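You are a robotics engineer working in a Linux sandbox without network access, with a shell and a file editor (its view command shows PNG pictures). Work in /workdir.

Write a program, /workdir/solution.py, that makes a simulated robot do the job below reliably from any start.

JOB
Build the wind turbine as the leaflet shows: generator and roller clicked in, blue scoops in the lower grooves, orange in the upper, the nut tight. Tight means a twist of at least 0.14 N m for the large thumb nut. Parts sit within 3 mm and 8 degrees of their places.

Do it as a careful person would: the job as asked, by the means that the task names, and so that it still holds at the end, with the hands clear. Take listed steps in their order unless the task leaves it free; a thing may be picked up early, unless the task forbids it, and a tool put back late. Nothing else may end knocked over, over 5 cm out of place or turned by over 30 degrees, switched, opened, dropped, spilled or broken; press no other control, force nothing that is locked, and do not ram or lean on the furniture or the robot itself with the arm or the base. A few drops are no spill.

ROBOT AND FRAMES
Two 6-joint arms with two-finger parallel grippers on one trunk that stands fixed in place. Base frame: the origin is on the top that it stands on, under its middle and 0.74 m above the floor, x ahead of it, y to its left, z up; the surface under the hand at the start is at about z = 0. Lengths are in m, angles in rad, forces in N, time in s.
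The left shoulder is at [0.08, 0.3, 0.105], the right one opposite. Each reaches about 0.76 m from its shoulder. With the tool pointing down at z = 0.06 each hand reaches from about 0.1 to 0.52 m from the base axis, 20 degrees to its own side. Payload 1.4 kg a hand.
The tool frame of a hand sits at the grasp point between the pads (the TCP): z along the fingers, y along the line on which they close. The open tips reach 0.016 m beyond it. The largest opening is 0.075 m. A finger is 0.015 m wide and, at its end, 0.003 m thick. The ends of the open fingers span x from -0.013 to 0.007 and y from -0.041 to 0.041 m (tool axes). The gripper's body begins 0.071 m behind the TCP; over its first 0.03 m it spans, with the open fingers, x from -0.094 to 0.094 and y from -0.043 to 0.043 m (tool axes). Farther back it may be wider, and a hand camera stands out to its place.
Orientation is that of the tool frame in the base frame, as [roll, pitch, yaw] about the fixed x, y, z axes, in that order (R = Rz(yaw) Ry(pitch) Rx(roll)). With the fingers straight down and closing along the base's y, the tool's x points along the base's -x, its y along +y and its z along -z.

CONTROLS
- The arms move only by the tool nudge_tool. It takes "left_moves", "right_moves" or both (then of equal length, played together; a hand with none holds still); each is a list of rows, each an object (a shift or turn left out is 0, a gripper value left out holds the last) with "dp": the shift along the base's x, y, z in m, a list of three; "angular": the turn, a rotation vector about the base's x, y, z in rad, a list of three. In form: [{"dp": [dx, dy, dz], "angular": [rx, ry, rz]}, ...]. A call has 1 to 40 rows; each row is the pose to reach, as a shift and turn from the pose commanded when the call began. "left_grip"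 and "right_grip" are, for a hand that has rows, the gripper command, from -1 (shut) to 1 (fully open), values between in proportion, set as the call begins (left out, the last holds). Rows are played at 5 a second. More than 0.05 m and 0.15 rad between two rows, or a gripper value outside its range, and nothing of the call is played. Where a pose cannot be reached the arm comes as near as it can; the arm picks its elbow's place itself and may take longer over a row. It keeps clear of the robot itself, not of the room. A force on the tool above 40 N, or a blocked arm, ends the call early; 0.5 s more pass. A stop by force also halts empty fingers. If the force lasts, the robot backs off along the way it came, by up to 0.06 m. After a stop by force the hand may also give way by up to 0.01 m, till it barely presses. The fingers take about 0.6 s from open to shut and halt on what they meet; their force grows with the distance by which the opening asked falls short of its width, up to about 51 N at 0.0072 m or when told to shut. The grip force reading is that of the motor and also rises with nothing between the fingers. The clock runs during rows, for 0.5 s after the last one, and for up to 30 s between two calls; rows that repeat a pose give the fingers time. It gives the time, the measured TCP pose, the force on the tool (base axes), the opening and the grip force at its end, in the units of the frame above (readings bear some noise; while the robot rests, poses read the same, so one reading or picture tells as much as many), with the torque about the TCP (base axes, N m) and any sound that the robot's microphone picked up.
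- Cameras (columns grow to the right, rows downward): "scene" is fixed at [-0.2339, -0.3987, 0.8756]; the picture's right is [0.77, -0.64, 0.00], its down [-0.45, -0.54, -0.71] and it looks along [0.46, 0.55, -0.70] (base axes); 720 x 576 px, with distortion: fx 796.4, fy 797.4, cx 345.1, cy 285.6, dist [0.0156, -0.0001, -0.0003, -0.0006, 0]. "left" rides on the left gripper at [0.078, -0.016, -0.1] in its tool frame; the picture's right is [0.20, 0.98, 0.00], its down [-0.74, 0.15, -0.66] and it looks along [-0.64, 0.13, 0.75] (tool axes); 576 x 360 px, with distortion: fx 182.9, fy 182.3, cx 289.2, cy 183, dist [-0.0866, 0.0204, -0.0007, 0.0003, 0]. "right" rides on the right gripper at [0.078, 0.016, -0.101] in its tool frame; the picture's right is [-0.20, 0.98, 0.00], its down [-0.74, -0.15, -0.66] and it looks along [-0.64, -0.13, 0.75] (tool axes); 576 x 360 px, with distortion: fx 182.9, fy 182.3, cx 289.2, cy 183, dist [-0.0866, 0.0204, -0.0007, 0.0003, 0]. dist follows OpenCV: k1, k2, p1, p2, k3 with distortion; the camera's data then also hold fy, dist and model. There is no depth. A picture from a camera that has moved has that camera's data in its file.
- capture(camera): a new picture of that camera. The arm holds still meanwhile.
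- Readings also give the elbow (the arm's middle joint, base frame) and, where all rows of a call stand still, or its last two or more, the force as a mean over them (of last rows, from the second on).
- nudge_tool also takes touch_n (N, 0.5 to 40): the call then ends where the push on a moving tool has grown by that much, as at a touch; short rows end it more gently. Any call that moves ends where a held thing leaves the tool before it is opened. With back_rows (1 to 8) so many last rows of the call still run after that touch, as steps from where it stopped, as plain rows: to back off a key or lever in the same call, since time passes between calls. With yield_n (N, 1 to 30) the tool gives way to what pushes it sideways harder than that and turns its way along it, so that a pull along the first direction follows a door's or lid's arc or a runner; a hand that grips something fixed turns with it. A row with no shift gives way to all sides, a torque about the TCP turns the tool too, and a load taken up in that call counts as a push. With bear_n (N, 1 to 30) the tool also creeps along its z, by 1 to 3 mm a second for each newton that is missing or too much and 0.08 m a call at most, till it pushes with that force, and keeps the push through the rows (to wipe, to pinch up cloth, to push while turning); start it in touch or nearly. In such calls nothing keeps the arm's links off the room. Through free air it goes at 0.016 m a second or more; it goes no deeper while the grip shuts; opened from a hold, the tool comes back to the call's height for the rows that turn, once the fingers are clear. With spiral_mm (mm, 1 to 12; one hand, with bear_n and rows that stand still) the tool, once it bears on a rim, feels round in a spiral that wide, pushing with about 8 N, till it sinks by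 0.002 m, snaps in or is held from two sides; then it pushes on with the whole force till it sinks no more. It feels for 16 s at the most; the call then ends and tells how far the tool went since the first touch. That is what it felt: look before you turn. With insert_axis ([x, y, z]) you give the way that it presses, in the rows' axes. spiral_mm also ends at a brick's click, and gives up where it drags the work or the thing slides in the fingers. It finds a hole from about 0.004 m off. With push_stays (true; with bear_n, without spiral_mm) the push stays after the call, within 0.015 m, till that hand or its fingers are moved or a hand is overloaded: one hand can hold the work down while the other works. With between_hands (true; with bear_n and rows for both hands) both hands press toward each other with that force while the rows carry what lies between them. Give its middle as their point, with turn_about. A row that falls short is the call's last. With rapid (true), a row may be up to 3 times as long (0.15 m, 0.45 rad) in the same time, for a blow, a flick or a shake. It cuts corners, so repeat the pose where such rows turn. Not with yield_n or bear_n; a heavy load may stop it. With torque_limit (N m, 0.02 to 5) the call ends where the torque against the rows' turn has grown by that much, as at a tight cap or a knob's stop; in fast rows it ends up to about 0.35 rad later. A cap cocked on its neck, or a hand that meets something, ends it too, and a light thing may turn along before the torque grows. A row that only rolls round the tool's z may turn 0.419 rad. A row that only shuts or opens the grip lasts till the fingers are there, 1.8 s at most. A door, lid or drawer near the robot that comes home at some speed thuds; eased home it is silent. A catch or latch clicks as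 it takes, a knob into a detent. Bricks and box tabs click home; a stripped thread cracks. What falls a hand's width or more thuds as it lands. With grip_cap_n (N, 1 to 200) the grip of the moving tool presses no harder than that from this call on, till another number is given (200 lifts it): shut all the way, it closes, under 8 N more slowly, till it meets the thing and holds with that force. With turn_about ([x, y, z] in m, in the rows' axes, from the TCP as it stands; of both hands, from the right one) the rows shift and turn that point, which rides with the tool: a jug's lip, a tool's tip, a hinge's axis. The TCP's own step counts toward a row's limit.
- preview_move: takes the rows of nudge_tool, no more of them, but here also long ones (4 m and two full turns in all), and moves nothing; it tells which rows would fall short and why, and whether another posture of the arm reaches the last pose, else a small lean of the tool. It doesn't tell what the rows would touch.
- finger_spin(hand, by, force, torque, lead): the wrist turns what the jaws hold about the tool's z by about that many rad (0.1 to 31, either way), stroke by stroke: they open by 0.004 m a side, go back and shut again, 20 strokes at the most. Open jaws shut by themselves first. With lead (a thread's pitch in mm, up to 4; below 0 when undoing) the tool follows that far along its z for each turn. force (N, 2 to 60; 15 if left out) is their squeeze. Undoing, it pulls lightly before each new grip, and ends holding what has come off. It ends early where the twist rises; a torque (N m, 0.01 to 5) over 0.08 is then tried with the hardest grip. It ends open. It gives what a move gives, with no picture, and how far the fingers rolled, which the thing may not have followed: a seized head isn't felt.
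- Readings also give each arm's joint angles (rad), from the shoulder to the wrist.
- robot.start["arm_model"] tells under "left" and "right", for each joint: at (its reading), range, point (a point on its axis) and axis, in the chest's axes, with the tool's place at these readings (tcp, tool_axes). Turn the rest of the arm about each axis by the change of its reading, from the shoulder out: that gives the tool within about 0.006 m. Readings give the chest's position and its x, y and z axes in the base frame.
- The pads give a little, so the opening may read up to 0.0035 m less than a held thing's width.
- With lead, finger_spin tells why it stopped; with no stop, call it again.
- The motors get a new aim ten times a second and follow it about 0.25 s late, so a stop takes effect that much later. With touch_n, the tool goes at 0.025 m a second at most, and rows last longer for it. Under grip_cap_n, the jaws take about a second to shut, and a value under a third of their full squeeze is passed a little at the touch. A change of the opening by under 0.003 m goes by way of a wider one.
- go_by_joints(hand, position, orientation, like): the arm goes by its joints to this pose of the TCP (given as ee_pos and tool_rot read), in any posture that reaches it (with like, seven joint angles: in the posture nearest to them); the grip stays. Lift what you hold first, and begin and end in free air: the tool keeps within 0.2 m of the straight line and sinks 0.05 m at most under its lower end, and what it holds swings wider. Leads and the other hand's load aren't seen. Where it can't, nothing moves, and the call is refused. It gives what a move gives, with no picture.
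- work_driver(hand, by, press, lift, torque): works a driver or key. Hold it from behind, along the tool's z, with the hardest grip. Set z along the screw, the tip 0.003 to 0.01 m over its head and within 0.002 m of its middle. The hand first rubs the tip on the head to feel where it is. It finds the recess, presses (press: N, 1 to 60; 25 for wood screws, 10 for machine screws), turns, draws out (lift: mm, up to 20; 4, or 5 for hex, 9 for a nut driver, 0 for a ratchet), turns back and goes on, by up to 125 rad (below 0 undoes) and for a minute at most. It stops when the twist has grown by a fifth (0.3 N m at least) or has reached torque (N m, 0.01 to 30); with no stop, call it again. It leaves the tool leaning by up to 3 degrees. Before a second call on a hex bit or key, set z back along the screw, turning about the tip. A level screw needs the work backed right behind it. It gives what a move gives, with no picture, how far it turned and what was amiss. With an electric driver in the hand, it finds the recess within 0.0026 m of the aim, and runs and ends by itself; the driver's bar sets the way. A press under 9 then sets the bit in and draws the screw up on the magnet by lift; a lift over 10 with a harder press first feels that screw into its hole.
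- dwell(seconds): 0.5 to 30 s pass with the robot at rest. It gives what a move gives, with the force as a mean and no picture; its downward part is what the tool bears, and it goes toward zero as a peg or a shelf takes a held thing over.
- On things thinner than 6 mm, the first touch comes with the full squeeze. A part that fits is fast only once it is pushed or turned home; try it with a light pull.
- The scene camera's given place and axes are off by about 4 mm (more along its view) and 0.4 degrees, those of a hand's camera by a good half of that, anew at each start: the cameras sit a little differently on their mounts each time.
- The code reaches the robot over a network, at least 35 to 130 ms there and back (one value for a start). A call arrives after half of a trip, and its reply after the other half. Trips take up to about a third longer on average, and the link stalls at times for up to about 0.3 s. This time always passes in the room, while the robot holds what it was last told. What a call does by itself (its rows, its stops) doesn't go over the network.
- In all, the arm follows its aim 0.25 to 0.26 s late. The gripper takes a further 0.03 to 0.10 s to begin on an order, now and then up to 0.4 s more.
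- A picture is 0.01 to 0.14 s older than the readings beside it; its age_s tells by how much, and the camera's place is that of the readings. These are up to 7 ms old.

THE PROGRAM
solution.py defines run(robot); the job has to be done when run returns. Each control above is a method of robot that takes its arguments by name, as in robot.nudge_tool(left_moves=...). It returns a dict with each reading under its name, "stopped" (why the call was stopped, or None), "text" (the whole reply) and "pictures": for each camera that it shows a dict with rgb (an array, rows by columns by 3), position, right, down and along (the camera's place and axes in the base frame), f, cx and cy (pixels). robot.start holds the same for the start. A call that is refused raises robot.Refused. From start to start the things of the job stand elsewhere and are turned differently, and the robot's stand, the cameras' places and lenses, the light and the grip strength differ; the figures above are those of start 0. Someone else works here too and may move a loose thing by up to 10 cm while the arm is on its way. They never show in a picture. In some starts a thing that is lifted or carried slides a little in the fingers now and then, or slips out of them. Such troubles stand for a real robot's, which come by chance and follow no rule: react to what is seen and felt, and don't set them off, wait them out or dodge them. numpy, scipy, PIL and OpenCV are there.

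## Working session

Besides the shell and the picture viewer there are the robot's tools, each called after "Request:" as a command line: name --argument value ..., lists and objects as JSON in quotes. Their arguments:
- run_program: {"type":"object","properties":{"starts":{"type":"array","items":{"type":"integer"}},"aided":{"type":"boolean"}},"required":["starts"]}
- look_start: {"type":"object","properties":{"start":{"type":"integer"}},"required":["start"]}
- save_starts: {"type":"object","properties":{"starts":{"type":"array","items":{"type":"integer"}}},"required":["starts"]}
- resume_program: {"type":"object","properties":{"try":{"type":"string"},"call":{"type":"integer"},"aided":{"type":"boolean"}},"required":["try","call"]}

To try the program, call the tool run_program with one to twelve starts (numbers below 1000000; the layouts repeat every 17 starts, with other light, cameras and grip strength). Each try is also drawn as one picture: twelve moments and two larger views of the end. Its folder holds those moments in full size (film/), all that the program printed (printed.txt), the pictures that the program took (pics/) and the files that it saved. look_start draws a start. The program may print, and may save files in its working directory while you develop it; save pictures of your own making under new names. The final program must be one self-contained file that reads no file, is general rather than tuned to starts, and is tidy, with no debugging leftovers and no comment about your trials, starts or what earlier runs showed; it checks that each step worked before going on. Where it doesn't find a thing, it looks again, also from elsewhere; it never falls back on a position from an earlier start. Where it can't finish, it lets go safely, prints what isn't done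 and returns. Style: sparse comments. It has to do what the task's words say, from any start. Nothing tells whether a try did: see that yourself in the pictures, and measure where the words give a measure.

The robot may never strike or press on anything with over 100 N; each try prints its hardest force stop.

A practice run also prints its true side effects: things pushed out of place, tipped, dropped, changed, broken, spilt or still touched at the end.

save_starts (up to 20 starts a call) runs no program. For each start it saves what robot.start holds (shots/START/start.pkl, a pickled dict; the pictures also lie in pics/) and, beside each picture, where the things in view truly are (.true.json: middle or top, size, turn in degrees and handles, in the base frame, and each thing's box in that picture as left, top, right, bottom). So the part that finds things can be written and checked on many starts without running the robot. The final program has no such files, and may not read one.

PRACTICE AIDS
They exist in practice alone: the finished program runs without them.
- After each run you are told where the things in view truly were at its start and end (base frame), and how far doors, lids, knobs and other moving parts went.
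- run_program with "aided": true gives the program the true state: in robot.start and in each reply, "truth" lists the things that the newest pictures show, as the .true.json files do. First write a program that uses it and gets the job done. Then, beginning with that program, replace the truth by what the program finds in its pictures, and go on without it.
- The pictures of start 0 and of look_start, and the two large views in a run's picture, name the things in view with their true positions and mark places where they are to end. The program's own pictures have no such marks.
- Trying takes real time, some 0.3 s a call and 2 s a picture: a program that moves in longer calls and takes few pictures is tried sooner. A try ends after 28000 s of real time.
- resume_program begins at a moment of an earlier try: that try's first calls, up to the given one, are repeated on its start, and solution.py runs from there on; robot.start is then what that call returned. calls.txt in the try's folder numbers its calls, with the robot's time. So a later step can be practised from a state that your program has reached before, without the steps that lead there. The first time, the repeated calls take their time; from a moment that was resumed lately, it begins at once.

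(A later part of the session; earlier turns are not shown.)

```bash
cd /workdir && cat dev/a_core.py dev/b_shapes.py dev/c_vision.py
```

```text
"""Builds the wind turbine kit in the order of its leaflet."""
import collections
import contextlib
import functools
import itertools

import cv2
import numpy as np
from scipy.sparse.csgraph import dijkstra
from scipy.spatial import ConvexHull
from scipy.spatial.distance import cdist
from scipy.spatial.transform import Rotation

debug = note = lambda *a: None
MM = 0.001
DEG = np.pi / 180
UP = np.array([0.0, 0.0, 1.0])


# ---------------------------------------------------------------- geometry

def rot_x(a):
    c, s = np.cos(a), np.sin(a)
    return np.array([[1, 0, 0], [0, c, -s], [0, s, c]])


def rot_y(a):
    c, s = np.cos(a), np.sin(a)
    return np.array([[c, 0, s], [0, 1, 0], [-s, 0, c]])


def rot_z(a):
    c, s = np.cos(a), np.sin(a)
    return np.array([[c, -s, 0], [s, c, 0], [0, 0, 1]])


def rot_exp(v):
    return cv2.Rodrigues(np.array(v, float))[0]


def rot_log(R):
    return Rotation.from_matrix(R).as_rotvec()


def wrap(a, period=2 * np.pi):
    return (a + period / 2) % period - period / 2


def norm(v):
    return np.sqrt(np.sum(np.square(v), axis=-1))


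def unit(v):
    return v / np.maximum(norm(v), 1e-12)[..., None]


def heading(v):
    return np.arctan2(v[1], v[0])


def polar(a, r=1.0, z=0.0):
    return np.stack(np.broadcast_arrays(r * np.cos(a), r * np.sin(a), z), -1)


class Pose:
    def __init__(self, p=(0, 0, 0), R=None):
        self.p = np.array(p, float)
        self.R = np.eye(3) if R is None else R

    def __matmul__(self, other):
        return Pose(self.p + self.R @ other.p, self.R @ other.R)

    def __call__(self, points):
        return np.asarray(points, float) @ self.R.T + self.p

    def inv(self):
        return Pose(-self.p @ self.R, self.R.T)

    def local(self, points):
        return (points - self.p) @ self.R

    def shifted(self, d):
        return Pose(self.p + d, self.R)

    def raised(self, dz):
        return self.shifted(dz * UP)

    def plus(self, step):
        """Shift by step[:3] and turn about the own origin by step[3:], both in outer axes."""
        return Pose(self.p + step[:3], rot_exp(step[3:]) @ self.R)

    def minus(self, other):
        return np.r_[self.p - other.p, rot_log(self.R @ other.R.T)]

    @property
    def yaw(self):
        return heading(self.R[:, 0])

    @property
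    def lean(self):
        return np.arccos(np.clip(self.R[2, 2], -1, 1))


def upright(p, yaw=0.0):
    return Pose(p, rot_z(yaw))


def on_table(pose):
    return upright(pose.p * (1, 1, 0), pose.yaw)


# -------------------------------------------------------------- kinematics

FINGERS_DOWN = np.diag([-1.0, 1.0, -1.0])
LINKS = np.array([[0.02, 0, 0], [0, 0, 0.264], [0.245, 0, 0.06], [0, 0, -0.074], [0, 0, 0], [-0.044, 0, -0.1663]])
JOINT_AXES = (2, 1, 1, 1, 0, 2)
JOINT_LOW = np.array([-2.58, -1.536, -1.536, -3.107, -1.536, -2.059])
JOINT_HIGH = np.array([2.58, 2.059, 1.483, -0.035, 1.536, 2.059])
SIDE = {'left': 1, 'right': -1}


def hand_rotation(yaw, tilt):
    """Pads upright, the camera looking along yaw, the fingers leaning that way by tilt."""
    return rot_z(yaw) @ rot_y(-tilt) @ FINGERS_DOWN


def arm_root(hand):
    return np.array([0.06, 0.3 * SIDE[hand], 0.105])


def forward(hand, q):
    """Tool pose, joint points and joint axes."""
    p, R = arm_root(hand), np.eye(3)
    points, axes = np.empty((6, 3)), np.empty((6, 3))
    for j, axis in enumerate(JOINT_AXES):
        points[j], axes[j] = p, R[:, axis]
        R = R @ (rot_x, rot_y, rot_z)[axis](q[j])
        p = p + R @ LINKS[j]
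    return Pose(p, R @ FINGERS_DOWN), points, axes


def inverse(hand, pose):
    """Joint angles with the elbow up, or None beyond reach. Limits are not applied."""
    R = pose.R @ FINGERS_DOWN
    wrist = pose.p - R @ LINKS[5] - arm_root(hand)
    q1 = heading(wrist)
    M = rot_z(-q1) @ R
    pitch, q5, q6 = np.arctan2(M[0, 2], M[2, 2]), -np.arcsin(np.clip(M[1, 2], -1, 1)), np.arctan2(M[1, 0], M[1, 1])
    r = np.hypot(wrist[0], wrist[1]) - LINKS[0, 0] - LINKS[3, 2] * np.sin(pitch)
    z = wrist[2] - LINKS[3, 2] * np.cos(pitch)
    upper, fore = norm(LINKS[1]), norm(LINKS[2])
    cosine = (r * r + z * z - upper ** 2 - fore ** 2) / (2 * upper * fore)
    if abs(cosine) >= 1:
        return None
    bend = np.arccos(cosine)
    q2 = np.arctan2(r, z) - np.arctan2(fore * np.sin(bend), upper + fore * cosine)
    q3 = bend - np.arctan2(LINKS[2, 0], LINKS[2, 2])
    return np.array([q1, q2, q3, pitch - q2 - q3, q5, q6])


def joint_room(q):
    """Least distance to a joint's end or to the outstretched elbow."""
    if q is None:
        return -1.0
    return min(np.min(q - JOINT_LOW), np.min(JOINT_HIGH - q), q[2] + 1.05)


def jacobian(hand, q, point=None):
    pose, points, axes = forward(hand, q)
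    return np.vstack([np.cross(axes, (pose.p if point is None else point) - points).T, axes.T])
from a_core import *


# ------------------------------------------------------------------ shapes

COLOURS = {
    'table': (140, 140, 140), 'pine': (52, 92, 70), 'green': (45, 120, 50), 'blue': (40, 70, 145),
    'orange': (180, 92, 35), 'yellow': (210, 172, 42), 'red': (150, 35, 30), 'black': (38, 38, 38),
    'white': (190, 190, 190), 'groove': (135, 135, 135), 'slate': (105, 122, 145), 'steel': (130, 130, 130),
    'brass': (140, 120, 70), 'hole': (45, 45, 45), 'void': (4, 4, 4), 'finger': (55, 55, 55),
    'print': (140, 140, 140), 'unknown': (100, 100, 100),
}
PAINT = {name: i for i, name in enumerate(COLOURS)}
OPPONENT = np.array([[1 / 3, 1 / 3, 1 / 3], [0.7071, -0.7071, 0], [0.4082, 0.4082, -0.8165]], np.float32)
SHADES = np.array(list(COLOURS.values())) @ OPPONENT.T


def spread(length, step, least):
    n = int(np.clip(length / step, least, 70))
    return (np.arange(n) + 0.5) / n


def straight(a, b, out, step):
    s = spread(norm(b - a), step, 1)[:, None]
    return a + s * (b - a), np.tile(unit(b - a), (len(s), 1)), np.tile(out, (len(s), 1))


class Round:
    """Upright cylinder, tube or half tube (mm). Its edges: T top, B bottom, t and b inner, S sides, E ends."""

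    def __init__(self, paint, radius, z0, z1, edges='', bore=0.0, at=(0, 0), facing=None):
        self.paint, self.edges, self.facing = PAINT[paint], edges, facing
        self.radius, self.bore, self.z0, self.z1 = radius * MM, bore * MM, z0 * MM, z1 * MM
        self.at = np.array([at[0], at[1], 0]) * MM
        self.corners = self.at + np.array([[-self.radius, -self.radius, self.z0], [self.radius, self.radius, self.z1]])

    def covers(self, x, y):
        return True if self.facing is None else x * np.cos(self.facing) + y * np.sin(self.facing) >= 0

    def distance(self, points):
        x, y, z = ((points - self.at) @ rot_z(self.facing or 0)).T
        if self.facing is None:
            side = np.hypot(x, y) - self.radius
        else:
            middle = (self.radius + self.bore) / 2
            side = np.where(x > 0, np.abs(np.hypot(x, y) - middle), np.hypot(x, np.abs(y) - middle))
            side = side - (self.radius - middle)
        over = np.maximum(z - self.z1, self.z0 - z)
        return np.hypot(np.maximum(side, 0), np.maximum(over, 0)) + np.minimum(np.maximum(side, over), 0)

    def depth(self, eye, rays):
        ex, ey, ez = eye - self.at
        dx, dy, dz = rays.T
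        a, b = dx * dx + dy * dy + 1e-12, ex * dx + ey * dy
        t = ((self.z1 if ez > self.z0 else self.z0) - ez) / (dz + 1e-12)
        x, y = ex + t * dx, ey + t * dy
        rr = x * x + y * y
        best = np.where((rr <= self.radius ** 2) & (rr >= self.bore ** 2) & (t > 0) & self.covers(x, y), t, np.inf)
        for r in (self.radius, self.bore) if self.bore else (self.radius,):
            disc = b * b - a * (ex * ex + ey * ey - r * r)
            root = np.sqrt(np.abs(disc))
            for sign in (-1, 1) if self.bore else (-1,):
                t = (sign * root - b) / a
                z = ez + t * dz
                hit = (disc > 0) & (t > 0) & (t < best) & (z >= self.z0) & (z <= self.z1)
                best = np.where(hit & self.covers(ex + t * dx, ey + t * dy), t, best)
        return best

    def arc(self, step):
        span = 2 * np.pi if self.facing is None else np.pi
        return (self.facing or 0) + span * (spread(self.radius * span, step, 10) - 0.5)

    def curves(self, eye, step):
        """Edges as (points, tangents, directions out of the solid)."""
        a = self.arc(step)
        for key, r, z, out, up in (('T', self.radius, self.z1, 1, 1), ('B', self.radius, self.z0, 1, 0),
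                                   ('t', self.bore, self.z1, -1, 1), ('b', self.bore, self.z0, -1, 0)):
            if key in self.edges and r > step / 2:
                yield self.at + polar(a, r, z), polar(a + np.pi / 2), polar(a, out, up)
        posts = []
        away = np.hypot(*(eye - self.at)[:2])
        if 'S' in self.edges and away > self.radius:
            for a in heading(eye - self.at) + np.arccos(self.radius / away) * np.array([-1, 1]):
                if self.covers(np.cos(a), np.sin(a)):
                    posts.append((polar(a, self.radius), polar(a)))
        if 'E' in self.edges:
            for a in self.facing + np.array([-np.pi, np.pi]) / 2:
                posts += [(polar(a, r), polar(a, out) - polar(self.facing))
                          for r, out in ((self.radius, 1), (self.bore, -1))]
        for foot, out in posts:
            yield straight(self.at + foot + self.z0 * UP, self.at + foot + self.z1 * UP, out, step)


class Block:
    """Convex solid given by its corners (mm); its edges are pairs of their numbers."""

    def __init__(self, paint, corners, edges=()):
        self.paint, self.corners, self.edges = PAINT[paint], np.array(list(corners)) * MM, edges
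        self.planes = np.unique(ConvexHull(self.corners).equations.round(7), axis=0)

    def distance(self, points):
        return (points @ self.planes[:, :3].T + self.planes[:, 3]).max(1)

    def depth(self, eye, rays):
        rate = rays @ self.planes[:, :3].T + 1e-12
        t = -(self.planes[:, :3] @ eye + self.planes[:, 3]) / rate
        enter, leave = np.where(rate < 0, t, -np.inf).max(1), np.where(rate > 0, t, np.inf).min(1)
        return np.where((enter < leave) & (enter > 0), enter, np.inf)

    def curves(self, eye, step):
        for i, j in self.edges:
            a, b = self.corners[i], self.corners[j]
            faces = np.abs(self.planes @ np.r_[(a + b) / 2, 1]) < 1e-6
            yield straight(a, b, self.planes[faces, :3].sum(0), step)


class Clutter(Block):
    """A region that is taken up by other things, except round the places where parts have stood."""

    def __init__(self, *sides):
        super().__init__('unknown', itertools.product(*sides))
        self.clearings = [np.zeros(2)]

    def distance(self, points):
        return np.maximum(super().distance(points), 0.05 - cdist(points[:, :2], self.clearings).min(1))


class Balls:
    """Rough bulk of the robot's parts (m)."""
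    paint = PAINT['unknown']

    def __init__(self, centres, radii):
        self.centres, self.radii = centres, radii
        self.corners = np.vstack([centres - radii[:, None], centres + radii[:, None]])

    def distance(self, points):
        return (cdist(points, self.centres) - self.radii).min(1)

    def depth(self, eye, rays):
        along = rays @ (self.centres - eye).T
        inside = along ** 2 - norm(self.centres - eye) ** 2 + self.radii ** 2
        return np.where((inside > 0) & (along > 0), along, np.inf).min(1)


def box(paint, xs, ys, zs, edges=()):
    return Block(paint, itertools.product(xs, ys, zs), edges)


class Shape:
    def __init__(self, *solids):
        self.solids = solids
        corners = np.vstack([s.corners for s in solids])
        self.middle = (corners.min(0) + corners.max(0)) / 2
        self.size = norm(corners.max(0) - self.middle)
        self.radius, self.height = corners[:, 0].max(), corners[:, 2].max()


def finger_shape(side):
    tip = [(x, y, z) for x, z in ((-4.8, 14.4), (7, 14)) for y in (-0.25, 2.3)]
    waist = [(x, y, -15) for x in (-29.5, 7.2) for y in (0.25, 7.45)]
    root = [(x, y, z) for z in (-52, -72) for x in (-58, 7) for y in (2, 24)]
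    return Shape(Block('finger', np.multiply(tip + waist, (1, side, 1)), ((0, 4), (3, 7), (0, 2), (2, 3))),
                 Block('unknown', np.multiply(waist + root, (1, side, 1))))


def grooves(paint, radius, top, edges, bore):
    return [Round(paint, radius, 3, top, edges, bore, polar(a, 30), a + np.pi / 2) for a in THIRDS]


BOX_EDGES = [(i, i + bit) for i in range(8) for bit in (1, 2, 4) if not i & bit]
THIRDS = np.arange(3) * 2 * np.pi / 3
EASEL = ((205, 0), (205, 8), (370, 260), (420, 260), (420, 0))
SHAPES = {
    'base': Shape(box('pine', (-54.3, 84.3), (-49.4, 49.4), (1.2, 15.2), BOX_EDGES), Round('pine', 8, 15.2, 37),
                  Round('steel', 3.95, 37, 195, 'S'), Round('steel', 3, 195, 198),
                  Round('pine', 17, 15.2, 21, '', 14.5, (35, 0)), Round('red', 2.4, 15.2, 27, 'S', at=(69.5, -34)),
                  box('unknown', (-73, 103), (-11, 11), (0, 3))),
    'generator': Shape(Round('slate', 13.6, 2, 23.1, 'TBS'), Round('black', 13.5, 0, 2),
                       Round('brass', 3.4, 23.1, 24.5, 'TB'), Round('steel', 1.2, 24.5, 35)),
    'roller': Shape(Round('red', 6.7, 1, 11.8, 'TBS'), Round('hole', 1.7, 2, 11.85, 'T')),
    'bearing': Shape(Round('steel', 11, 0, 8), Round('black', 9.1, 1, 8.05, 'Tt', 6.3), Round('black', 4.3, 1, 8.05)),
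    'wheel': Shape(Round('black', 27.9, 0.7, 8.7, 'TBS'), Round('yellow', 25.1, 1, 8.9, 'T'),
                   Round('yellow', 9, 1, 12.9), Round('hole', 4, 1, 12.95, 'T')),
    'plate': Shape(Round('white', 52, 1.3, 2.9, 'TB'), Round('white', 9, 0, 56, 'TS'), Round('hole', 4, 1, 56.05, 'T'),
                   *grooves('white', 20.5, 8.8, '', 13.5), *grooves('groove', 18.8, 8.85, 'Tt', 15.2)),
    'blue': Shape(Round('blue', 17.9, 0.9, 52, 'TBtbSE', 16.1, facing=0)),
    'orange': Shape(Round('orange', 17.9, 0.9, 52, 'TBtbSE', 16.1, facing=0)),
    'disc': Shape(Round('green', 52, 1.4, 2.4, 'TB'), Round('green', 9, 0, 14, 'TS'),
                  Round('hole', 3.9, 1, 14.05, 'T')),
    'nut': Shape(Round('black', 14.5, 3, 15, 'TBS'), Round('black', 8, 0, 3), Round('void', 4.2, 1, 15.05, 'T')),
    # The surroundings, in the frame of the turbine's base.
    'leaflets': Shape(*(Block('print', [(x, *yz) for x in xs for yz in EASEL]) for xs in ((-245, 245), (440, 900)))),
    'wall': Shape(box('unknown', (-600, -490), (-600, 600), (0, 900))),
    'other kit': Shape(Clutter((345, 900), (-125, 190), (0, 56))),
    # The robot.
    'finger+': finger_shape(1),
    'finger-': finger_shape(-1),
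    'palm': Shape(box('unknown', (-94, 8), (-45, 45), (-95, -64)), Round('unknown', 30, -220, -95, at=(-44, 0))),
    'trunk': Shape(Round('unknown', 53, 0, 30), Round('unknown', 42, 30, 60),
                   Balls(np.linspace((0, 0, 0.08), (-0.16, 0, 0.54), 20), np.full(20, 0.03)),
                   Balls(np.array([(-0.16, 0, 0.6), (-0.115, 0, 0.68)]), np.array([0.04, 0.06])),
                   *(Round('unknown', 45, 0, 80, at=(60, y)) for y in (-300, 300)),
                   *(box('unknown', (20, 100), (y - 103, y + 103), (0, 22)) for y in (-300, 300))),
    'trunk margin': Shape(Round('unknown', 65, 0, 42)),
}
ROUND = ('generator', 'roller', 'bearing', 'wheel', 'disc', 'nut')
GROOVE = upright((0.030, 0, 0.003), np.pi / 2)
GROOVE_DEPTH = 0.006
from b_shapes import *


# ------------------------------------------------------------------ vision

def twists_about(points, axes):
    """Motions (shift at the origin, turn) of unit turns about these axes, one a column."""
    return np.hstack([np.cross(points, axes), axes]).T


class Node:
    """A frame within its parent's frame; one of a kind has that kind's shape."""

    def __init__(self, pose, parent=None, kind=None):
        self.state, self.parent, self.kind, self.shape = pose, parent, kind, SHAPES.get(kind)

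    @property
    def world(self):
        return self.parent.world @ self.state if self.parent else self.state

    def chain(self):
        return [self] + (self.parent.chain() if self.parent else [])

    def correct(self, state, step):
        self.state = state.plus(step)

    def twists(self):
        axes = self.parent.world.R if self.parent else np.eye(3)
        return np.hstack([np.vstack([axes, 0 * axes]), twists_about(self.world.p, axes.T)])


def doubt(xy, z=0.01, lean=0.01, yaw=0.01):
    """Covariance of a pose from standard deviations in mm and degrees."""
    return np.diag(np.square([xy * MM, xy * MM, z * MM, lean * DEG, lean * DEG, yaw * DEG]))


def camera_pose(picture):
    u, _, vt = np.linalg.svd(np.array([picture['right'], picture['down'], picture['along']]).T)
    return Pose(picture['position'], u @ vt)


class View:
    """A white-balanced picture in opponent colours, with its lens and its camera's frame."""

    def __init__(self, picture, node):
        self.node = node
        self.focal = np.array([picture['f'], picture.get('fy', picture['f'])])
        self.centre = np.array([picture['cx'], picture['cy']])
        self.dist = np.array(picture.get('dist', np.zeros(5)), float)
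        rgb = np.asarray(picture['rgb'], np.float32)
        coarse = cv2.resize(rgb, None, fx=0.125, fy=0.125, interpolation=cv2.INTER_AREA).reshape(-1, 3)
        coarse = coarse[coarse.mean(1) >= 0.7 * np.percentile(coarse.mean(1), 70)]
        tint = np.median(coarse / (coarse.mean(1, keepdims=True) + 1e-3), axis=0)
        self.image = cv2.transform(rgb, OPPONENT * np.float32(140 / np.median(coarse.mean(1)) / tint))
        self.limits = np.array(rgb.shape[1::-1]) - 1

    def project(self, points):
        q = self.node.world.local(points)
        z = np.maximum(q[..., 2], 0.3 * norm(q) + 1e-9)
        x, y = q[..., 0] / z, q[..., 1] / z
        k1, k2, p1, p2, k3 = self.dist
        rr = x * x + y * y
        k = 1 + rr * (k1 + rr * (k2 + rr * k3))
        return np.stack([x * k + 2 * p1 * x * y + p2 * (rr + 2 * x * x),
                         y * k + p1 * (rr + 2 * y * y) + 2 * p2 * x * y], -1) * self.focal + self.centre

    def rays(self, pixels):
        flat = cv2.undistortPointsIter(((pixels - self.centre) / self.focal).reshape(-1, 1, 2), np.eye(3), self.dist,
                                       None, None, (cv2.TERM_CRITERIA_COUNT, 12, 0))[:, 0]
        return unit(np.c_[flat, np.ones(len(flat))]) @ self.node.world.R.T

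    def inside(self, pixels, margin=2.0):
        return np.all((pixels >= margin) & (pixels <= self.limits - margin), axis=-1)

    def scale(self, point):
        """Length that one pixel covers at this point."""
        return max(self.node.world.local(point)[2], 0.03) / self.focal[0]


def sample(image, pixels, method=cv2.INTER_LINEAR):
    flat = np.asarray(pixels, np.float32).reshape(-1, 2)
    padded = np.zeros((len(flat) // 1024 + 1, 1024, 2), np.float32)
    padded.reshape(-1, 2)[:len(flat)] = flat
    values = cv2.remap(image, padded, None, method, borderMode=cv2.BORDER_REPLICATE)
    return values.reshape(-1, *image.shape[2:])[:len(flat)].reshape(pixels.shape[:-1] + image.shape[2:])


def cast(things, eye, rays):
    """Distance to the first of the things that each ray meets, and the paint there."""
    depth, paint = np.full(len(rays), np.inf), np.zeros(len(rays), int)
    for thing in things:
        pose = thing.world
        middle = pose(thing.shape.middle) - eye
        along = np.maximum(rays @ middle, 0)
        near = np.flatnonzero(middle @ middle - along ** 2 < thing.shape.size ** 2)
        own_eye, own_rays = pose.local(eye), rays[near] @ pose.R
        for solid in thing.shape.solids if len(near) else ():
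            t = solid.depth(own_eye, own_rays)
            closer = t < depth[near]
            depth[near[closer]], paint[near[closer]] = t[closer], solid.paint
    return depth, paint


EDGE_NOISE = 0.5


class Outline:
    """The visible edges of a thing in a view, each with the likeliest steps in colour across it."""

    def __init__(self, view, thing, scene, reach):
        self.view, self.thing, self.count, self.found = view, thing, 0, 0
        pose, eye = thing.world, view.node.world.p
        step = 3 * view.scale(pose(thing.shape.middle))
        curves = [c for solid in thing.shape.solids for c in solid.curves(pose.local(eye), step)]
        if not curves:
            return
        points, tangents, outs = (np.vstack(part) for part in zip(*curves))
        pixels = view.project(pose(points))
        keep = np.flatnonzero(view.inside(pixels, 3))
        sight = pose(points[keep] + 0.2 * MM * outs[keep]) - eye
        keep = keep[cast(scene, eye, unit(sight))[0] > norm(sight) - 0.1 * MM]
        if not len(keep):
            return
        pixels = pixels[keep]
        along = unit(view.project(pose(points[keep] + 0.1 * MM * tangents[keep])) - pixels)
        across = along[:, ::-1] * (1, -1)
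        paints = cast(scene, eye, view.rays(np.vstack([pixels - across, pixels + across])))[1].reshape(2, -1)
        change = SHADES[paints[1]] - SHADES[paints[0]]
        coloured = norm(change[:, 1:]) > 20
        shiny = (paints == PAINT['steel']).any(0) & (np.abs(change[:, 0]) < 65) & ~coloured
        good = (paints[0] != paints[1]) & (coloured | shiny | (np.abs(change[:, 0]) > 30))
        good &= (paints != PAINT['unknown']).all(0)
        good &= (paints != PAINT['print']).all(0) | (paints == PAINT['black']).any(0)
        if not good.any():
            return
        change[shiny, 0] = 45
        probe = change * np.where(coloured[:, None], (0.01, 1, 1), (1, 0, 0))
        probe = (probe / np.maximum(np.sum(probe * change, 1, keepdims=True), 1))[good]
        self.index = keep[good]
        self.points, self.across, self.count = points[keep[good]], across[good], int(good.sum())
        beside = view.project(pose(self.points + MM * outs[keep[good]])) - pixels[good]
        self.outward = np.sign(np.sum(beside * self.across, 1))
        offsets = np.arange(-reach - 1, reach + 1.01, 0.5)
        grid = pixels[good, None] + offsets[:, None] * self.across[:, None]
        strip = sample(view.image, np.array([grid + k * along[good, None] for k in (-1, 0, 1)]), cv2.INTER_CUBIC)
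        profile = np.einsum('nkc,nc->nk', strip.mean(0), probe)
        slope = (profile[:, 3:] + profile[:, 2:-1] - profile[:, 1:-2] - profile[:, :-3]) / 2
        slope = np.where(shiny[good, None], np.abs(slope), slope)
        before, here, after = slope[:, :-2], slope[:, 1:-1], slope[:, 2:]
        strength = np.where((here >= before) & (here > after) & (here > 0.06), here, 0)
        where = offsets[2:-3] + 0.25 + 0.25 * (after - before) / np.maximum(2 * here - before - after, 1e-6)
        best = np.argsort(-strength, axis=1)[:, :3]
        strength = np.take_along_axis(strength, best, 1)
        self.contrast, self.strength = strength, strength / np.maximum(strength[:, :1], 0.2)
        self.steps = np.take_along_axis(where, best, 1) + np.sum(pixels[good] * self.across, 1, keepdims=True)

    def misfit(self, slack):
        """Misses (pixels), their weights, and their gradients for a motion of the thing."""
        points = self.thing.world(self.points)
        seen = np.sum(self.view.project(points + 1e-5 * np.eye(4, 3)[:, None]) * self.across, -1)
        misses = seen[3][:, None] - self.steps
        trust = self.strength ** 2 / (1 + (misses / slack) ** 2) ** 2
        rows, pick = np.arange(self.count), trust.argmax(1)
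        self.miss, self.weight = misses[rows, pick], trust[rows, pick]
        self.found = int(np.sum((np.abs(self.miss) < 1.0) & (self.weight > 0)))
        self.evidence = np.sum(np.minimum(self.contrast[rows, pick], 0.3) / (1 + (self.miss / 0.8) ** 4))
        gradient = (seen[:3] - seen[3]).T / 1e-5
        return self.miss, self.weight, np.hstack([gradient, np.cross(points, gradient)])

    def information(self, slack):
        """Normal equations for a motion of the thing against the camera; the last column is their right side."""
        miss, weight, gradient = self.misfit(slack)
        J = np.hstack([gradient, miss[:, None], self.across, self.outward[:, None]])
        A = J.T @ (J * weight[:, None]) / EDGE_NOISE ** 2
        # A whole outline may lie a little off or look a little too wide; that is eliminated here.
        rides_along = self.view.node.parent and self.thing.parent is self.view.node.parent
        bias = np.square((0.3, 0.3, 0.6) if rides_along else (0.15, 0.15, 0.15))
        return A[:6, :7] - A[:6, 7:] @ np.linalg.solve(A[7:, 7:] + np.diag(1 / bias), A[7:, :7])


def matched(outlines, thing=None):
    """How many edge points were found, and how many should show."""
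    own = [o for o in outlines if thing is None or o.thing is thing]
    return sum(o.found for o in own), sum(o.count for o in own)


def agrees(outlines, thing, share):
    """Whether this share of the thing's edges was found, or too little of it shows to tell."""
    found, count = matched(outlines, thing)
    return count < 10 or found >= share * count


class Belief:
    """One Gaussian over the errors of many frames."""

    def __init__(self):
        self.slots, self.cov = {}, np.zeros((0, 0))

    def assume(self, node, cov):
        if node not in self.slots:
            self.slots[node] = slice(len(self.cov), len(self.cov) + len(cov))
            self.cov = np.pad(self.cov, (0, len(cov)))
        self.cov[self.slots[node]] = self.cov[:, self.slots[node]] = 0
        return self.loosen(node, cov)

    def loosen(self, node, cov):
        if node.kind in ROUND:
            spin = np.r_[0, 0, 0, node.state.R[:, 2]]
            cov = (np.eye(6) - np.outer(spin, spin)) @ cov @ (np.eye(6) - np.outer(spin, spin))
        self.cov[self.slots[node], self.slots[node]] += cov
        return self

    def forget_all_but(self, things, kinds):
        """Drops the frames of these kinds that are no longer among the things."""
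        kept = {node: slot for node, slot in self.slots.items() if node.kind not in kinds or node in things}
        index = np.r_[tuple(kept.values())]
        self.cov = self.cov[np.ix_(index, index)]
        self.slots = {node: slice(*np.searchsorted(index, (slot.start, slot.stop))) for node, slot in kept.items()}

    def fade(self, node, keep, variance):
        """Keeps a share of each of the node's errors and makes the rest unknown again."""
        self.cov[self.slots[node]] *= keep[:, None]
        self.cov[:, self.slots[node]] *= keep
        self.loosen(node, np.diag(variance * (1 - keep ** 2)))
        node.correct(node.state * keep, 0)

    def attach(self, node, parent, keep):
        """Makes the node ride with a new parent. The matrix keep maps its errors to those that remain."""
        motion = self.twists(node) - self.twists(parent)
        node.state, node.parent = parent.world.inv() @ node.world, parent
        change = np.eye(len(self.cov))
        change[self.slots[node]] = keep @ np.linalg.solve(node.twists(), motion)
        self.cov = change @ self.cov @ change.T
        return self

    def snapshot(self):
        return {node: node.state for node in self.slots}, self.cov.copy()

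    def restore(self, snapshot):
        self.apply(snapshot[0], np.zeros(len(self.cov)))
        self.cov = snapshot[1].copy()

    def apply(self, states, step):
        for node, slot in self.slots.items():
            node.correct(states[node], step[slot])

    def twists(self, node):
        T = np.zeros((6, len(self.cov)))
        for link in node.chain():
            if link in self.slots:
                T[:, self.slots[link]] = link.twists()
        return T

    def fit(self, sightings, reaches, guess=0):
        """Moves the frames till the outlines match. A sighting is (view, things to match, all that may hide them)."""
        states, prior = self.snapshot()
        step, outlines = np.zeros(len(prior)) + guess, []
        self.apply(states, step)
        for reach in reaches:
            outlines = [Outline(view, thing, scene, reach) for view, things, scene in sightings for thing in things]
            outlines = [o for o in outlines if o.count]
            for slack in (0.7, 0.45, 0.3):
                H, g = np.zeros_like(prior), np.zeros(len(prior))
                for outline in outlines:
                    A = outline.information(max(slack * reach, 0.9))
                    T = self.twists(outline.thing) - self.twists(outline.view.node)
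                    H += T.T @ A[:, :6] @ T
                    g += T.T @ A[:, 6]
                cov = np.linalg.solve(np.eye(len(prior)) + prior @ H, prior)
                self.cov, step = (cov + cov.T) / 2, cov @ (H @ step - g)
                self.apply(states, step)
        return outlines
```

```bash
cd /workdir && cat dev/d_body.py dev/e_find.py
```

```text
from c_vision import *


# ---------------------------------------------------------- the arm's body

def weight_torques(hand, q):
    tool, points, axes = forward(hand, q)
    masses = np.array([0, 1.24, 0.85, 0.46, 0.35, 0.65])
    centres = np.array([points[0], (points[1] + points[2]) / 2, (points[2] + points[3]) / 2,
                        (points[3] + 3 * points[4]) / 4 + 0.04 * axes[4], points[4] + 0.036 * tool.R[:, 2],
                        tool((-0.044, 0, -0.09))])
    return np.array([np.cross(masses[j:] @ (centres[j:] - points[j]), -9.81 * UP) @ axes[j] for j in range(6)])


class Tool(Node):
    """The true tool frame. Its errors: joint zeros, sag under weight, wander with posture, and the arm's seat."""
    SAG = np.array([0, 0.55, 0.45, 5.5, 8, 0]) * 1e-3
    PLAY = np.array([1.2, 0, 0, 2.5, 1.9, 1.0]) * 1e-3
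    VARIANCE = np.square(1e-3 * np.array([15, 15, 15, 35, 35, 35, 0, 0.4, 0.4, 3.5, 6, 0,
                                          0.8, 0.6, 0.6, 1.5, 1.5, 1.5, 4, 4, 3, 8, 12, 0]))

    def __init__(self, hand, q):
        super().__init__(np.zeros(24))
        self.hand, self.q, self.trend = hand, q, np.zeros(6)
        self.follow(q)

    def follow(self, q):
        """Takes a new reading; gives the share of each error that outlasts the move."""
        moved, self.q, self.torques = q - self.q, q, weight_torques(self.hand, q)
        self.trend = np.clip(self.trend + moved / 0.002, -1, 1)
        self.correct(self.state, 0)
        return np.repeat([1, 1, np.exp(-0.01 - norm(moved) / 0.5), 1], 6)

    def bend(self, torques):
        zeros, sag, wander, _ = self.state.reshape(4, 6)
        return zeros + (self.SAG + sag) * torques + wander + self.PLAY * np.clip(torques / 0.15 - self.trend, -1, 1)

    def correct(self, state, step):
        self.state = state + step
        root = Pose(arm_root(self.hand))
        self.seat = root.plus(self.state[18:]) @ root.inv()
        self.angles = self.q + self.bend(self.torques)
        pose, self.points, self.axes = forward(self.hand, self.angles)
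        self.pose = self.seat @ pose

    @property
    def world(self):
        return self.pose

    def twists(self):
        joints = twists_about(self.seat(self.points), self.axes @ self.seat.R.T)
        return np.hstack([joints, joints * self.torques, joints, Node(Pose(arm_root(self.hand))).twists()])

    def angles_for(self, pose):
        return inverse(self.hand, self.seat.inv() @ pose)

    def pose_at(self, angles):
        return self.seat @ forward(self.hand, angles)[0]

    def reading_at(self, angles):
        """The pose that is read when the joints truly stand at these angles."""
        return forward(self.hand, angles - self.bend(weight_torques(self.hand, angles - self.state[:6])))[0]

    def room(self, angles):
        return -1.0 if angles is None else min(joint_room(angles), joint_room(angles - self.state[:6]))


def link_balls(hand, q):
    """Balls that fill the arm from the shoulder to the gripper's motor."""
    tool, points, axes = forward(hand, q)
    crook = points[2] + 0.06 * rot_z(q[0]) @ rot_y(q[1] + q[2]) @ UP
    centres = np.vstack([np.linspace(points[1], points[2], 7), np.linspace(crook, points[3], 7), points[4],
                         points[4] + 0.055 * axes[4], (points[3] + points[4]) / 2 + 0.04 * axes[4],
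                         tool((-0.044, 0, -0.12))])
    return centres, MM * np.array([55, 42, 38, 38, 38, 42, 55, 55, 40, 36, 36, 36, 40, 48, 40, 42, 42, 36])


@functools.lru_cache(maxsize=None)
def hand_balls(hand, gap_mm):
    """Balls that fill the camera, the palm and the fingers, in the tool's frame."""
    balls = [(87, -18 * SIDE[hand], -111, 19)]
    balls += [(x, -(6 + 0.14 * x) * SIDE[hand], -111, 6) for x in range(-8, 70, 8)]
    balls += [(x, y, -84, 18) for x in (-80, -62, -44, -26, -9) for y in (-28, 0, 28)]
    balls += [(x, side * (gap_mm / 2 + 12), -63, 12) for x in (-84, -64, -44, -24, -5) for side in (1, -1)]
    for z, back, thick in ((14, -8, 3), (8, -12, 4), (2, -16, 5), (-5, -21, 6), (-14, -28, 8), (-25, -36, 12),
                           (-38, -45, 18), (-50, -56, 24)):
        balls += [(x, side * (gap_mm + thick) / 2, z, thick / 2)
                  for x in np.linspace(back + thick / 2, 7 - thick / 2, 4) for side in (1, -1)]
    balls = np.array(balls) * MM
    return balls[:, :3], balls[:, 3]


def camera_mount(hand):
    side = SIDE[hand]
    return camera_pose({'position': (0.0782, -0.0162 * side, -0.1007), 'right': (0.2031 * side, 0.9792, 0),
                        'down': (-0.7385, 0.1532 * side, -0.6566), 'along': (-0.643, 0.1333 * side, 0.7542)})
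from d_body import *


# ----------------------------------------------------------- finding parts

SCOOPS = ('blue', 'orange')
HUES = {'pine': (163, 210, 0.2), 'green': (135, 170, 0.35), 'blue': (230, 280, 0.33), 'orange': (41, 64, 0.45),
        'yellow': (64, 95, 0.45), 'red': (10, 42, 0.45), 'slate': (205, 295, 0.08)}
# Per kind: the paint that gives it away, that patch's height, a radius within it and radii beyond it (mm).
PATCHES = {'base': ('pine', 13, 40, 100), 'disc': ('green', 3, 45, 60), 'plate': ('white', 3, 47, 57),
           'wheel': ('yellow', 9, 19, 31), 'blue': ('blue', 26, 6, 44), 'orange': ('orange', 26, 6, 44),
           'generator': ('slate', 13, 10, 31), 'nut': ('black', 8, 11, 26), 'roller': ('red', 6, 4, 16),
           'bearing': ('seal', 8, 7.7, 10.4, 5.2)}
CELL = 0.0015


def paint_map(view, paint):
    """How much each pixel looks like the paint; against the table, it stands out by about 1."""
    if paint == 'seal':
        return np.log(np.maximum(view.image[..., 0], 0) + 6) / -0.175
    light, a, b = cv2.split(cv2.GaussianBlur(view.image, (0, 0), 0.7))
    light = np.maximum(light, 0) + 6
    saturation = np.hypot(a, b) / light
    if paint not in HUES:
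        return np.log(light * (1 + saturation)) / -0.7 if paint == 'black' else np.log(light) / 0.22 - 4 * saturation
    low, high, least = HUES[paint]
    if paint == 'slate':
        saturation = np.minimum(saturation, 0.5 - saturation)
    hue = np.degrees(np.arctan2(b, a)) % 360
    return np.clip(np.minimum(hue - low, high - hue) / 4 + 0.5, 0, 1) * np.clip(saturation / least - 0.5, 0, 1)


def table_grid(low, high, z):
    x, y = np.meshgrid(np.arange(low[0], high[0], CELL), np.arange(low[1], high[1], CELL), indexing='ij')
    return np.stack([x, y, np.full_like(x, z)], -1)


def in_sight(view, scene, points):
    flat = points.reshape(-1, 3)
    sight = flat - view.node.world.p
    free = cast(scene, view.node.world.p, unit(sight))[0] > norm(sight)
    return (free & view.inside(view.project(flat))).reshape(points.shape[:-1])


def bare(view, scene, grid):
    """Where on a grid nothing known covers the picture."""
    coarse, eye = grid[2::4, 2::4], view.node.world.p
    empty = np.isinf(cast(scene, eye, unit(coarse.reshape(-1, 3) - eye))[0]).reshape(coarse.shape[:2])
    return (cv2.resize(np.float32(empty), grid.shape[1::-1]) > 0.6) & view.inside(view.project(grid))


def patch_places(view, paints, kind, scene, low, high):
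    """Places between two corners where a patch like the kind's shows, the likeliest first."""
    _, z, *radii = PATCHES[kind]
    beyond = max(radii)
    grid = table_grid(np.subtract(low, beyond * MM), np.add(high, beyond * MM), z * MM)
    values = np.where(bare(view, scene, grid), sample(paints, view.project(grid)), np.float32('nan'))
    score = np.zeros_like(values)
    for way in polar(np.arange(20) * np.pi / 10, MM / CELL)[:, :2]:
        inner, *outer = (np.roll(values, np.round(r * way).astype(int), (0, 1)) for r in radii)
        score += np.nan_to_num(np.clip(inner - np.max(outer, 0), -0.6, 0.6)) / 12
    score = cv2.GaussianBlur(score, (0, 0), 0.3 if kind == 'bearing' else 1)
    score *= np.all((grid[..., :2] >= low) & (grid[..., :2] <= high), axis=-1)
    while score.max() > 0.12:
        place = grid[np.unravel_index(score.argmax(), score.shape)]
        score[norm(grid - place) < max(0.6 * beyond, 12) * MM] = 0
        yield place * (1, 1, 0)


def stencil(view, thing, margin):
    """A grid of pixels round the thing, with the thing's depth and its softened patch on it."""
    middle = thing.world(thing.shape.middle)
    reach = (thing.shape.size + margin) / view.scale(middle)
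    steps = np.linspace(-reach, reach, 48)
    pixels = view.project(middle) + np.stack(np.meshgrid(steps, steps), -1)
    depth, paint = (x.reshape(48, 48) for x in cast([thing], view.node.world.p, view.rays(pixels)))
    patch = np.float32(paint == PAINT[PATCHES[thing.kind][0]])
    return pixels, depth, cv2.GaussianBlur(patch, (0, 0), max(24 / reach, 0.5))


def slide_into_place(view, paints, thing):
    """Shifts the thing on the table to where its patch matches best; gives the match."""
    pixels, _, patch = stencil(view, thing, 20 * MM)
    template = np.float32(1.15 * patch - cv2.GaussianBlur(patch, (0, 0), 2))
    match = cv2.filter2D(sample(paints, pixels) - 0.5, -1, template, borderType=cv2.BORDER_REPLICATE)[12:37, 12:37]
    row, column = np.unravel_index(match.argmax(), match.shape)
    middle, eye = thing.world(thing.shape.middle), view.node.world.p
    ray = view.rays(view.project(middle) + pixels[row + 12, column + 12] - pixels[24, 24])[0]
    thing.state = thing.state.shifted(eye + ray * (middle - eye)[2] / ray[2] - middle)
    return match.max()


def likeness(view, paints, thing, scene):
    """How well the thing's patch shows where it should, from 0 to 1."""
    pixels, depth, patch = stencil(view, thing, 2 * MM)
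    other = cast(scene, view.node.world.p, view.rays(pixels))[0].reshape(depth.shape)
    near = cv2.dilate(np.uint8(np.isfinite(depth)), np.ones((7, 7))) > 0
    shown = near & view.inside(pixels) & (depth <= other)
    least = {'black': 0.75, 'pine': 0.25}.get(PATCHES[thing.kind][0], 0.45)
    if patch[shown].sum() <= least * patch.sum() or patch[shown].std() < 0.1:
        return 0
    (own, shared), (_, seen) = np.cov(patch[shown], sample(paints, pixels)[shown])
    return np.clip(shared / own / 0.7, 0, 1) * max(shared, 0) / np.sqrt(own * seen + 1e-12)


def seal_likeness(view, paints, bearing, scene):
    """How much of the bearing's seal shows darker than the steel on both its sides, from 0 to 1."""
    _, z, *radii = PATCHES['bearing']
    points = bearing.world(polar(np.arange(24) * np.pi / 12, np.c_[radii], z) * MM)
    seal, *steel = sample(paints, view.project(points), cv2.INTER_CUBIC)
    return max(np.mean(np.clip(3 * (seal - np.max(steel, 0)), -1, 1) * in_sight(view, scene, points[0])), 0) ** 2


def groove_yaw(view, plate, scene):
    """The turn of a plate at which its grooves lie on the darkest lines."""
    arc = np.linspace(0.1, np.pi - 0.1, 14)
    lines = GROOVE.p + polar(arc, np.array([[17.0], [14.3], [19.7]]) * MM, GROOVE_DEPTH)
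    yaws = np.arange(0, 360, 2) * DEG
    points = np.array([upright(plate.world.p, yaw)(lines) for yaw in yaws])
    light = sample(view.image, view.project(points))[..., 0]
    darker = np.clip(light[:, 1:].min(1) - light[:, 0], -10, 30) * in_sight(view, scene, points[:, 0] + 2 * MM * UP)
    return yaws[darker.sum(1).reshape(3, -1).sum(0).argmax()]


def overlaps(thing, scene):
    if thing.kind == 'base':
        return False
    body = thing.shape.solids[0]
    foot = thing.world(polar(body.arc(MM), body.radius - MM, 2.7 * MM))
    return any(other.shape.solids[0].distance(other.world.local(foot)).min() < 0.5 * MM for other in scene)


def settle(view, paints, thing, scene):
    """Fits the thing's outline to the view; gives the score of that match, from 0 to 1."""
    sighting = [(view, [thing], scene + [thing])]
    reach = np.clip(min(thing.shape.radius / 4, 5 * MM) / view.scale(thing.world.p), 2, 9)
    Belief().assume(thing, doubt(6, yaw=15)).fit(sighting, (reach,))
    if thing.kind == 'plate':
        thing.state = upright(thing.state.p, groove_yaw(view, thing, scene + [thing]))
    found, count = matched(Belief().assume(thing, doubt(6, yaw=15)).fit(sighting, (3, 2)))
    judge = seal_likeness if thing.kind == 'bearing' else likeness
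    return 0 if overlaps(thing, scene) else judge(view, paints, thing, scene) * found / max(count, 10)


def match_at(view, paints, kind, place, scene):
    """The best match (score, thing) for a thing of this kind that stands near a place."""
    tries = [Node(upright(place, -np.pi / 2), None, kind)]
    if kind in SCOOPS:
        tries = [Node(upright(place - polar(yaw, 0.008), yaw), None, kind) for yaw in np.arange(0, 360, 20) * DEG]
    if PATCHES[kind][0] in HUES:
        tries.sort(key=lambda thing: -slide_into_place(view, paints, thing))
    return max(((settle(view, paints, thing, scene), thing) for thing in tries[:3]), key=lambda match: match[0])


def misread(view, scoop, scene):
    """Whether a scoop of the scene matches the view clearly better when it faces another way."""
    paints, scene = paint_map(view, scoop.kind), [thing for thing in scene if thing is not scoop]
    own = settle(view, paints, Node(scoop.world, None, scoop.kind), scene)
    score, other = match_at(view, paints, scoop.kind, scoop.world((0.008, 0, 0)), scene)
    return score > max(own + 0.2, 0.75) and abs(wrap(other.world.yaw - scoop.world.yaw)) > 25 * DEG


def find(view, kind, scene, low, high):
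    """The best match (score, thing) for a thing that stands between two corners and is not yet in the scene."""
    paints, best = paint_map(view, PATCHES[kind][0]), (0.0, None)
    for place in itertools.islice(patch_places(view, paints, kind, scene, low, high), 8):
        best = max(best, match_at(view, paints, kind, place, scene), key=lambda match: match[0])
        if best[0] > 0.85:
            break
    return best
```

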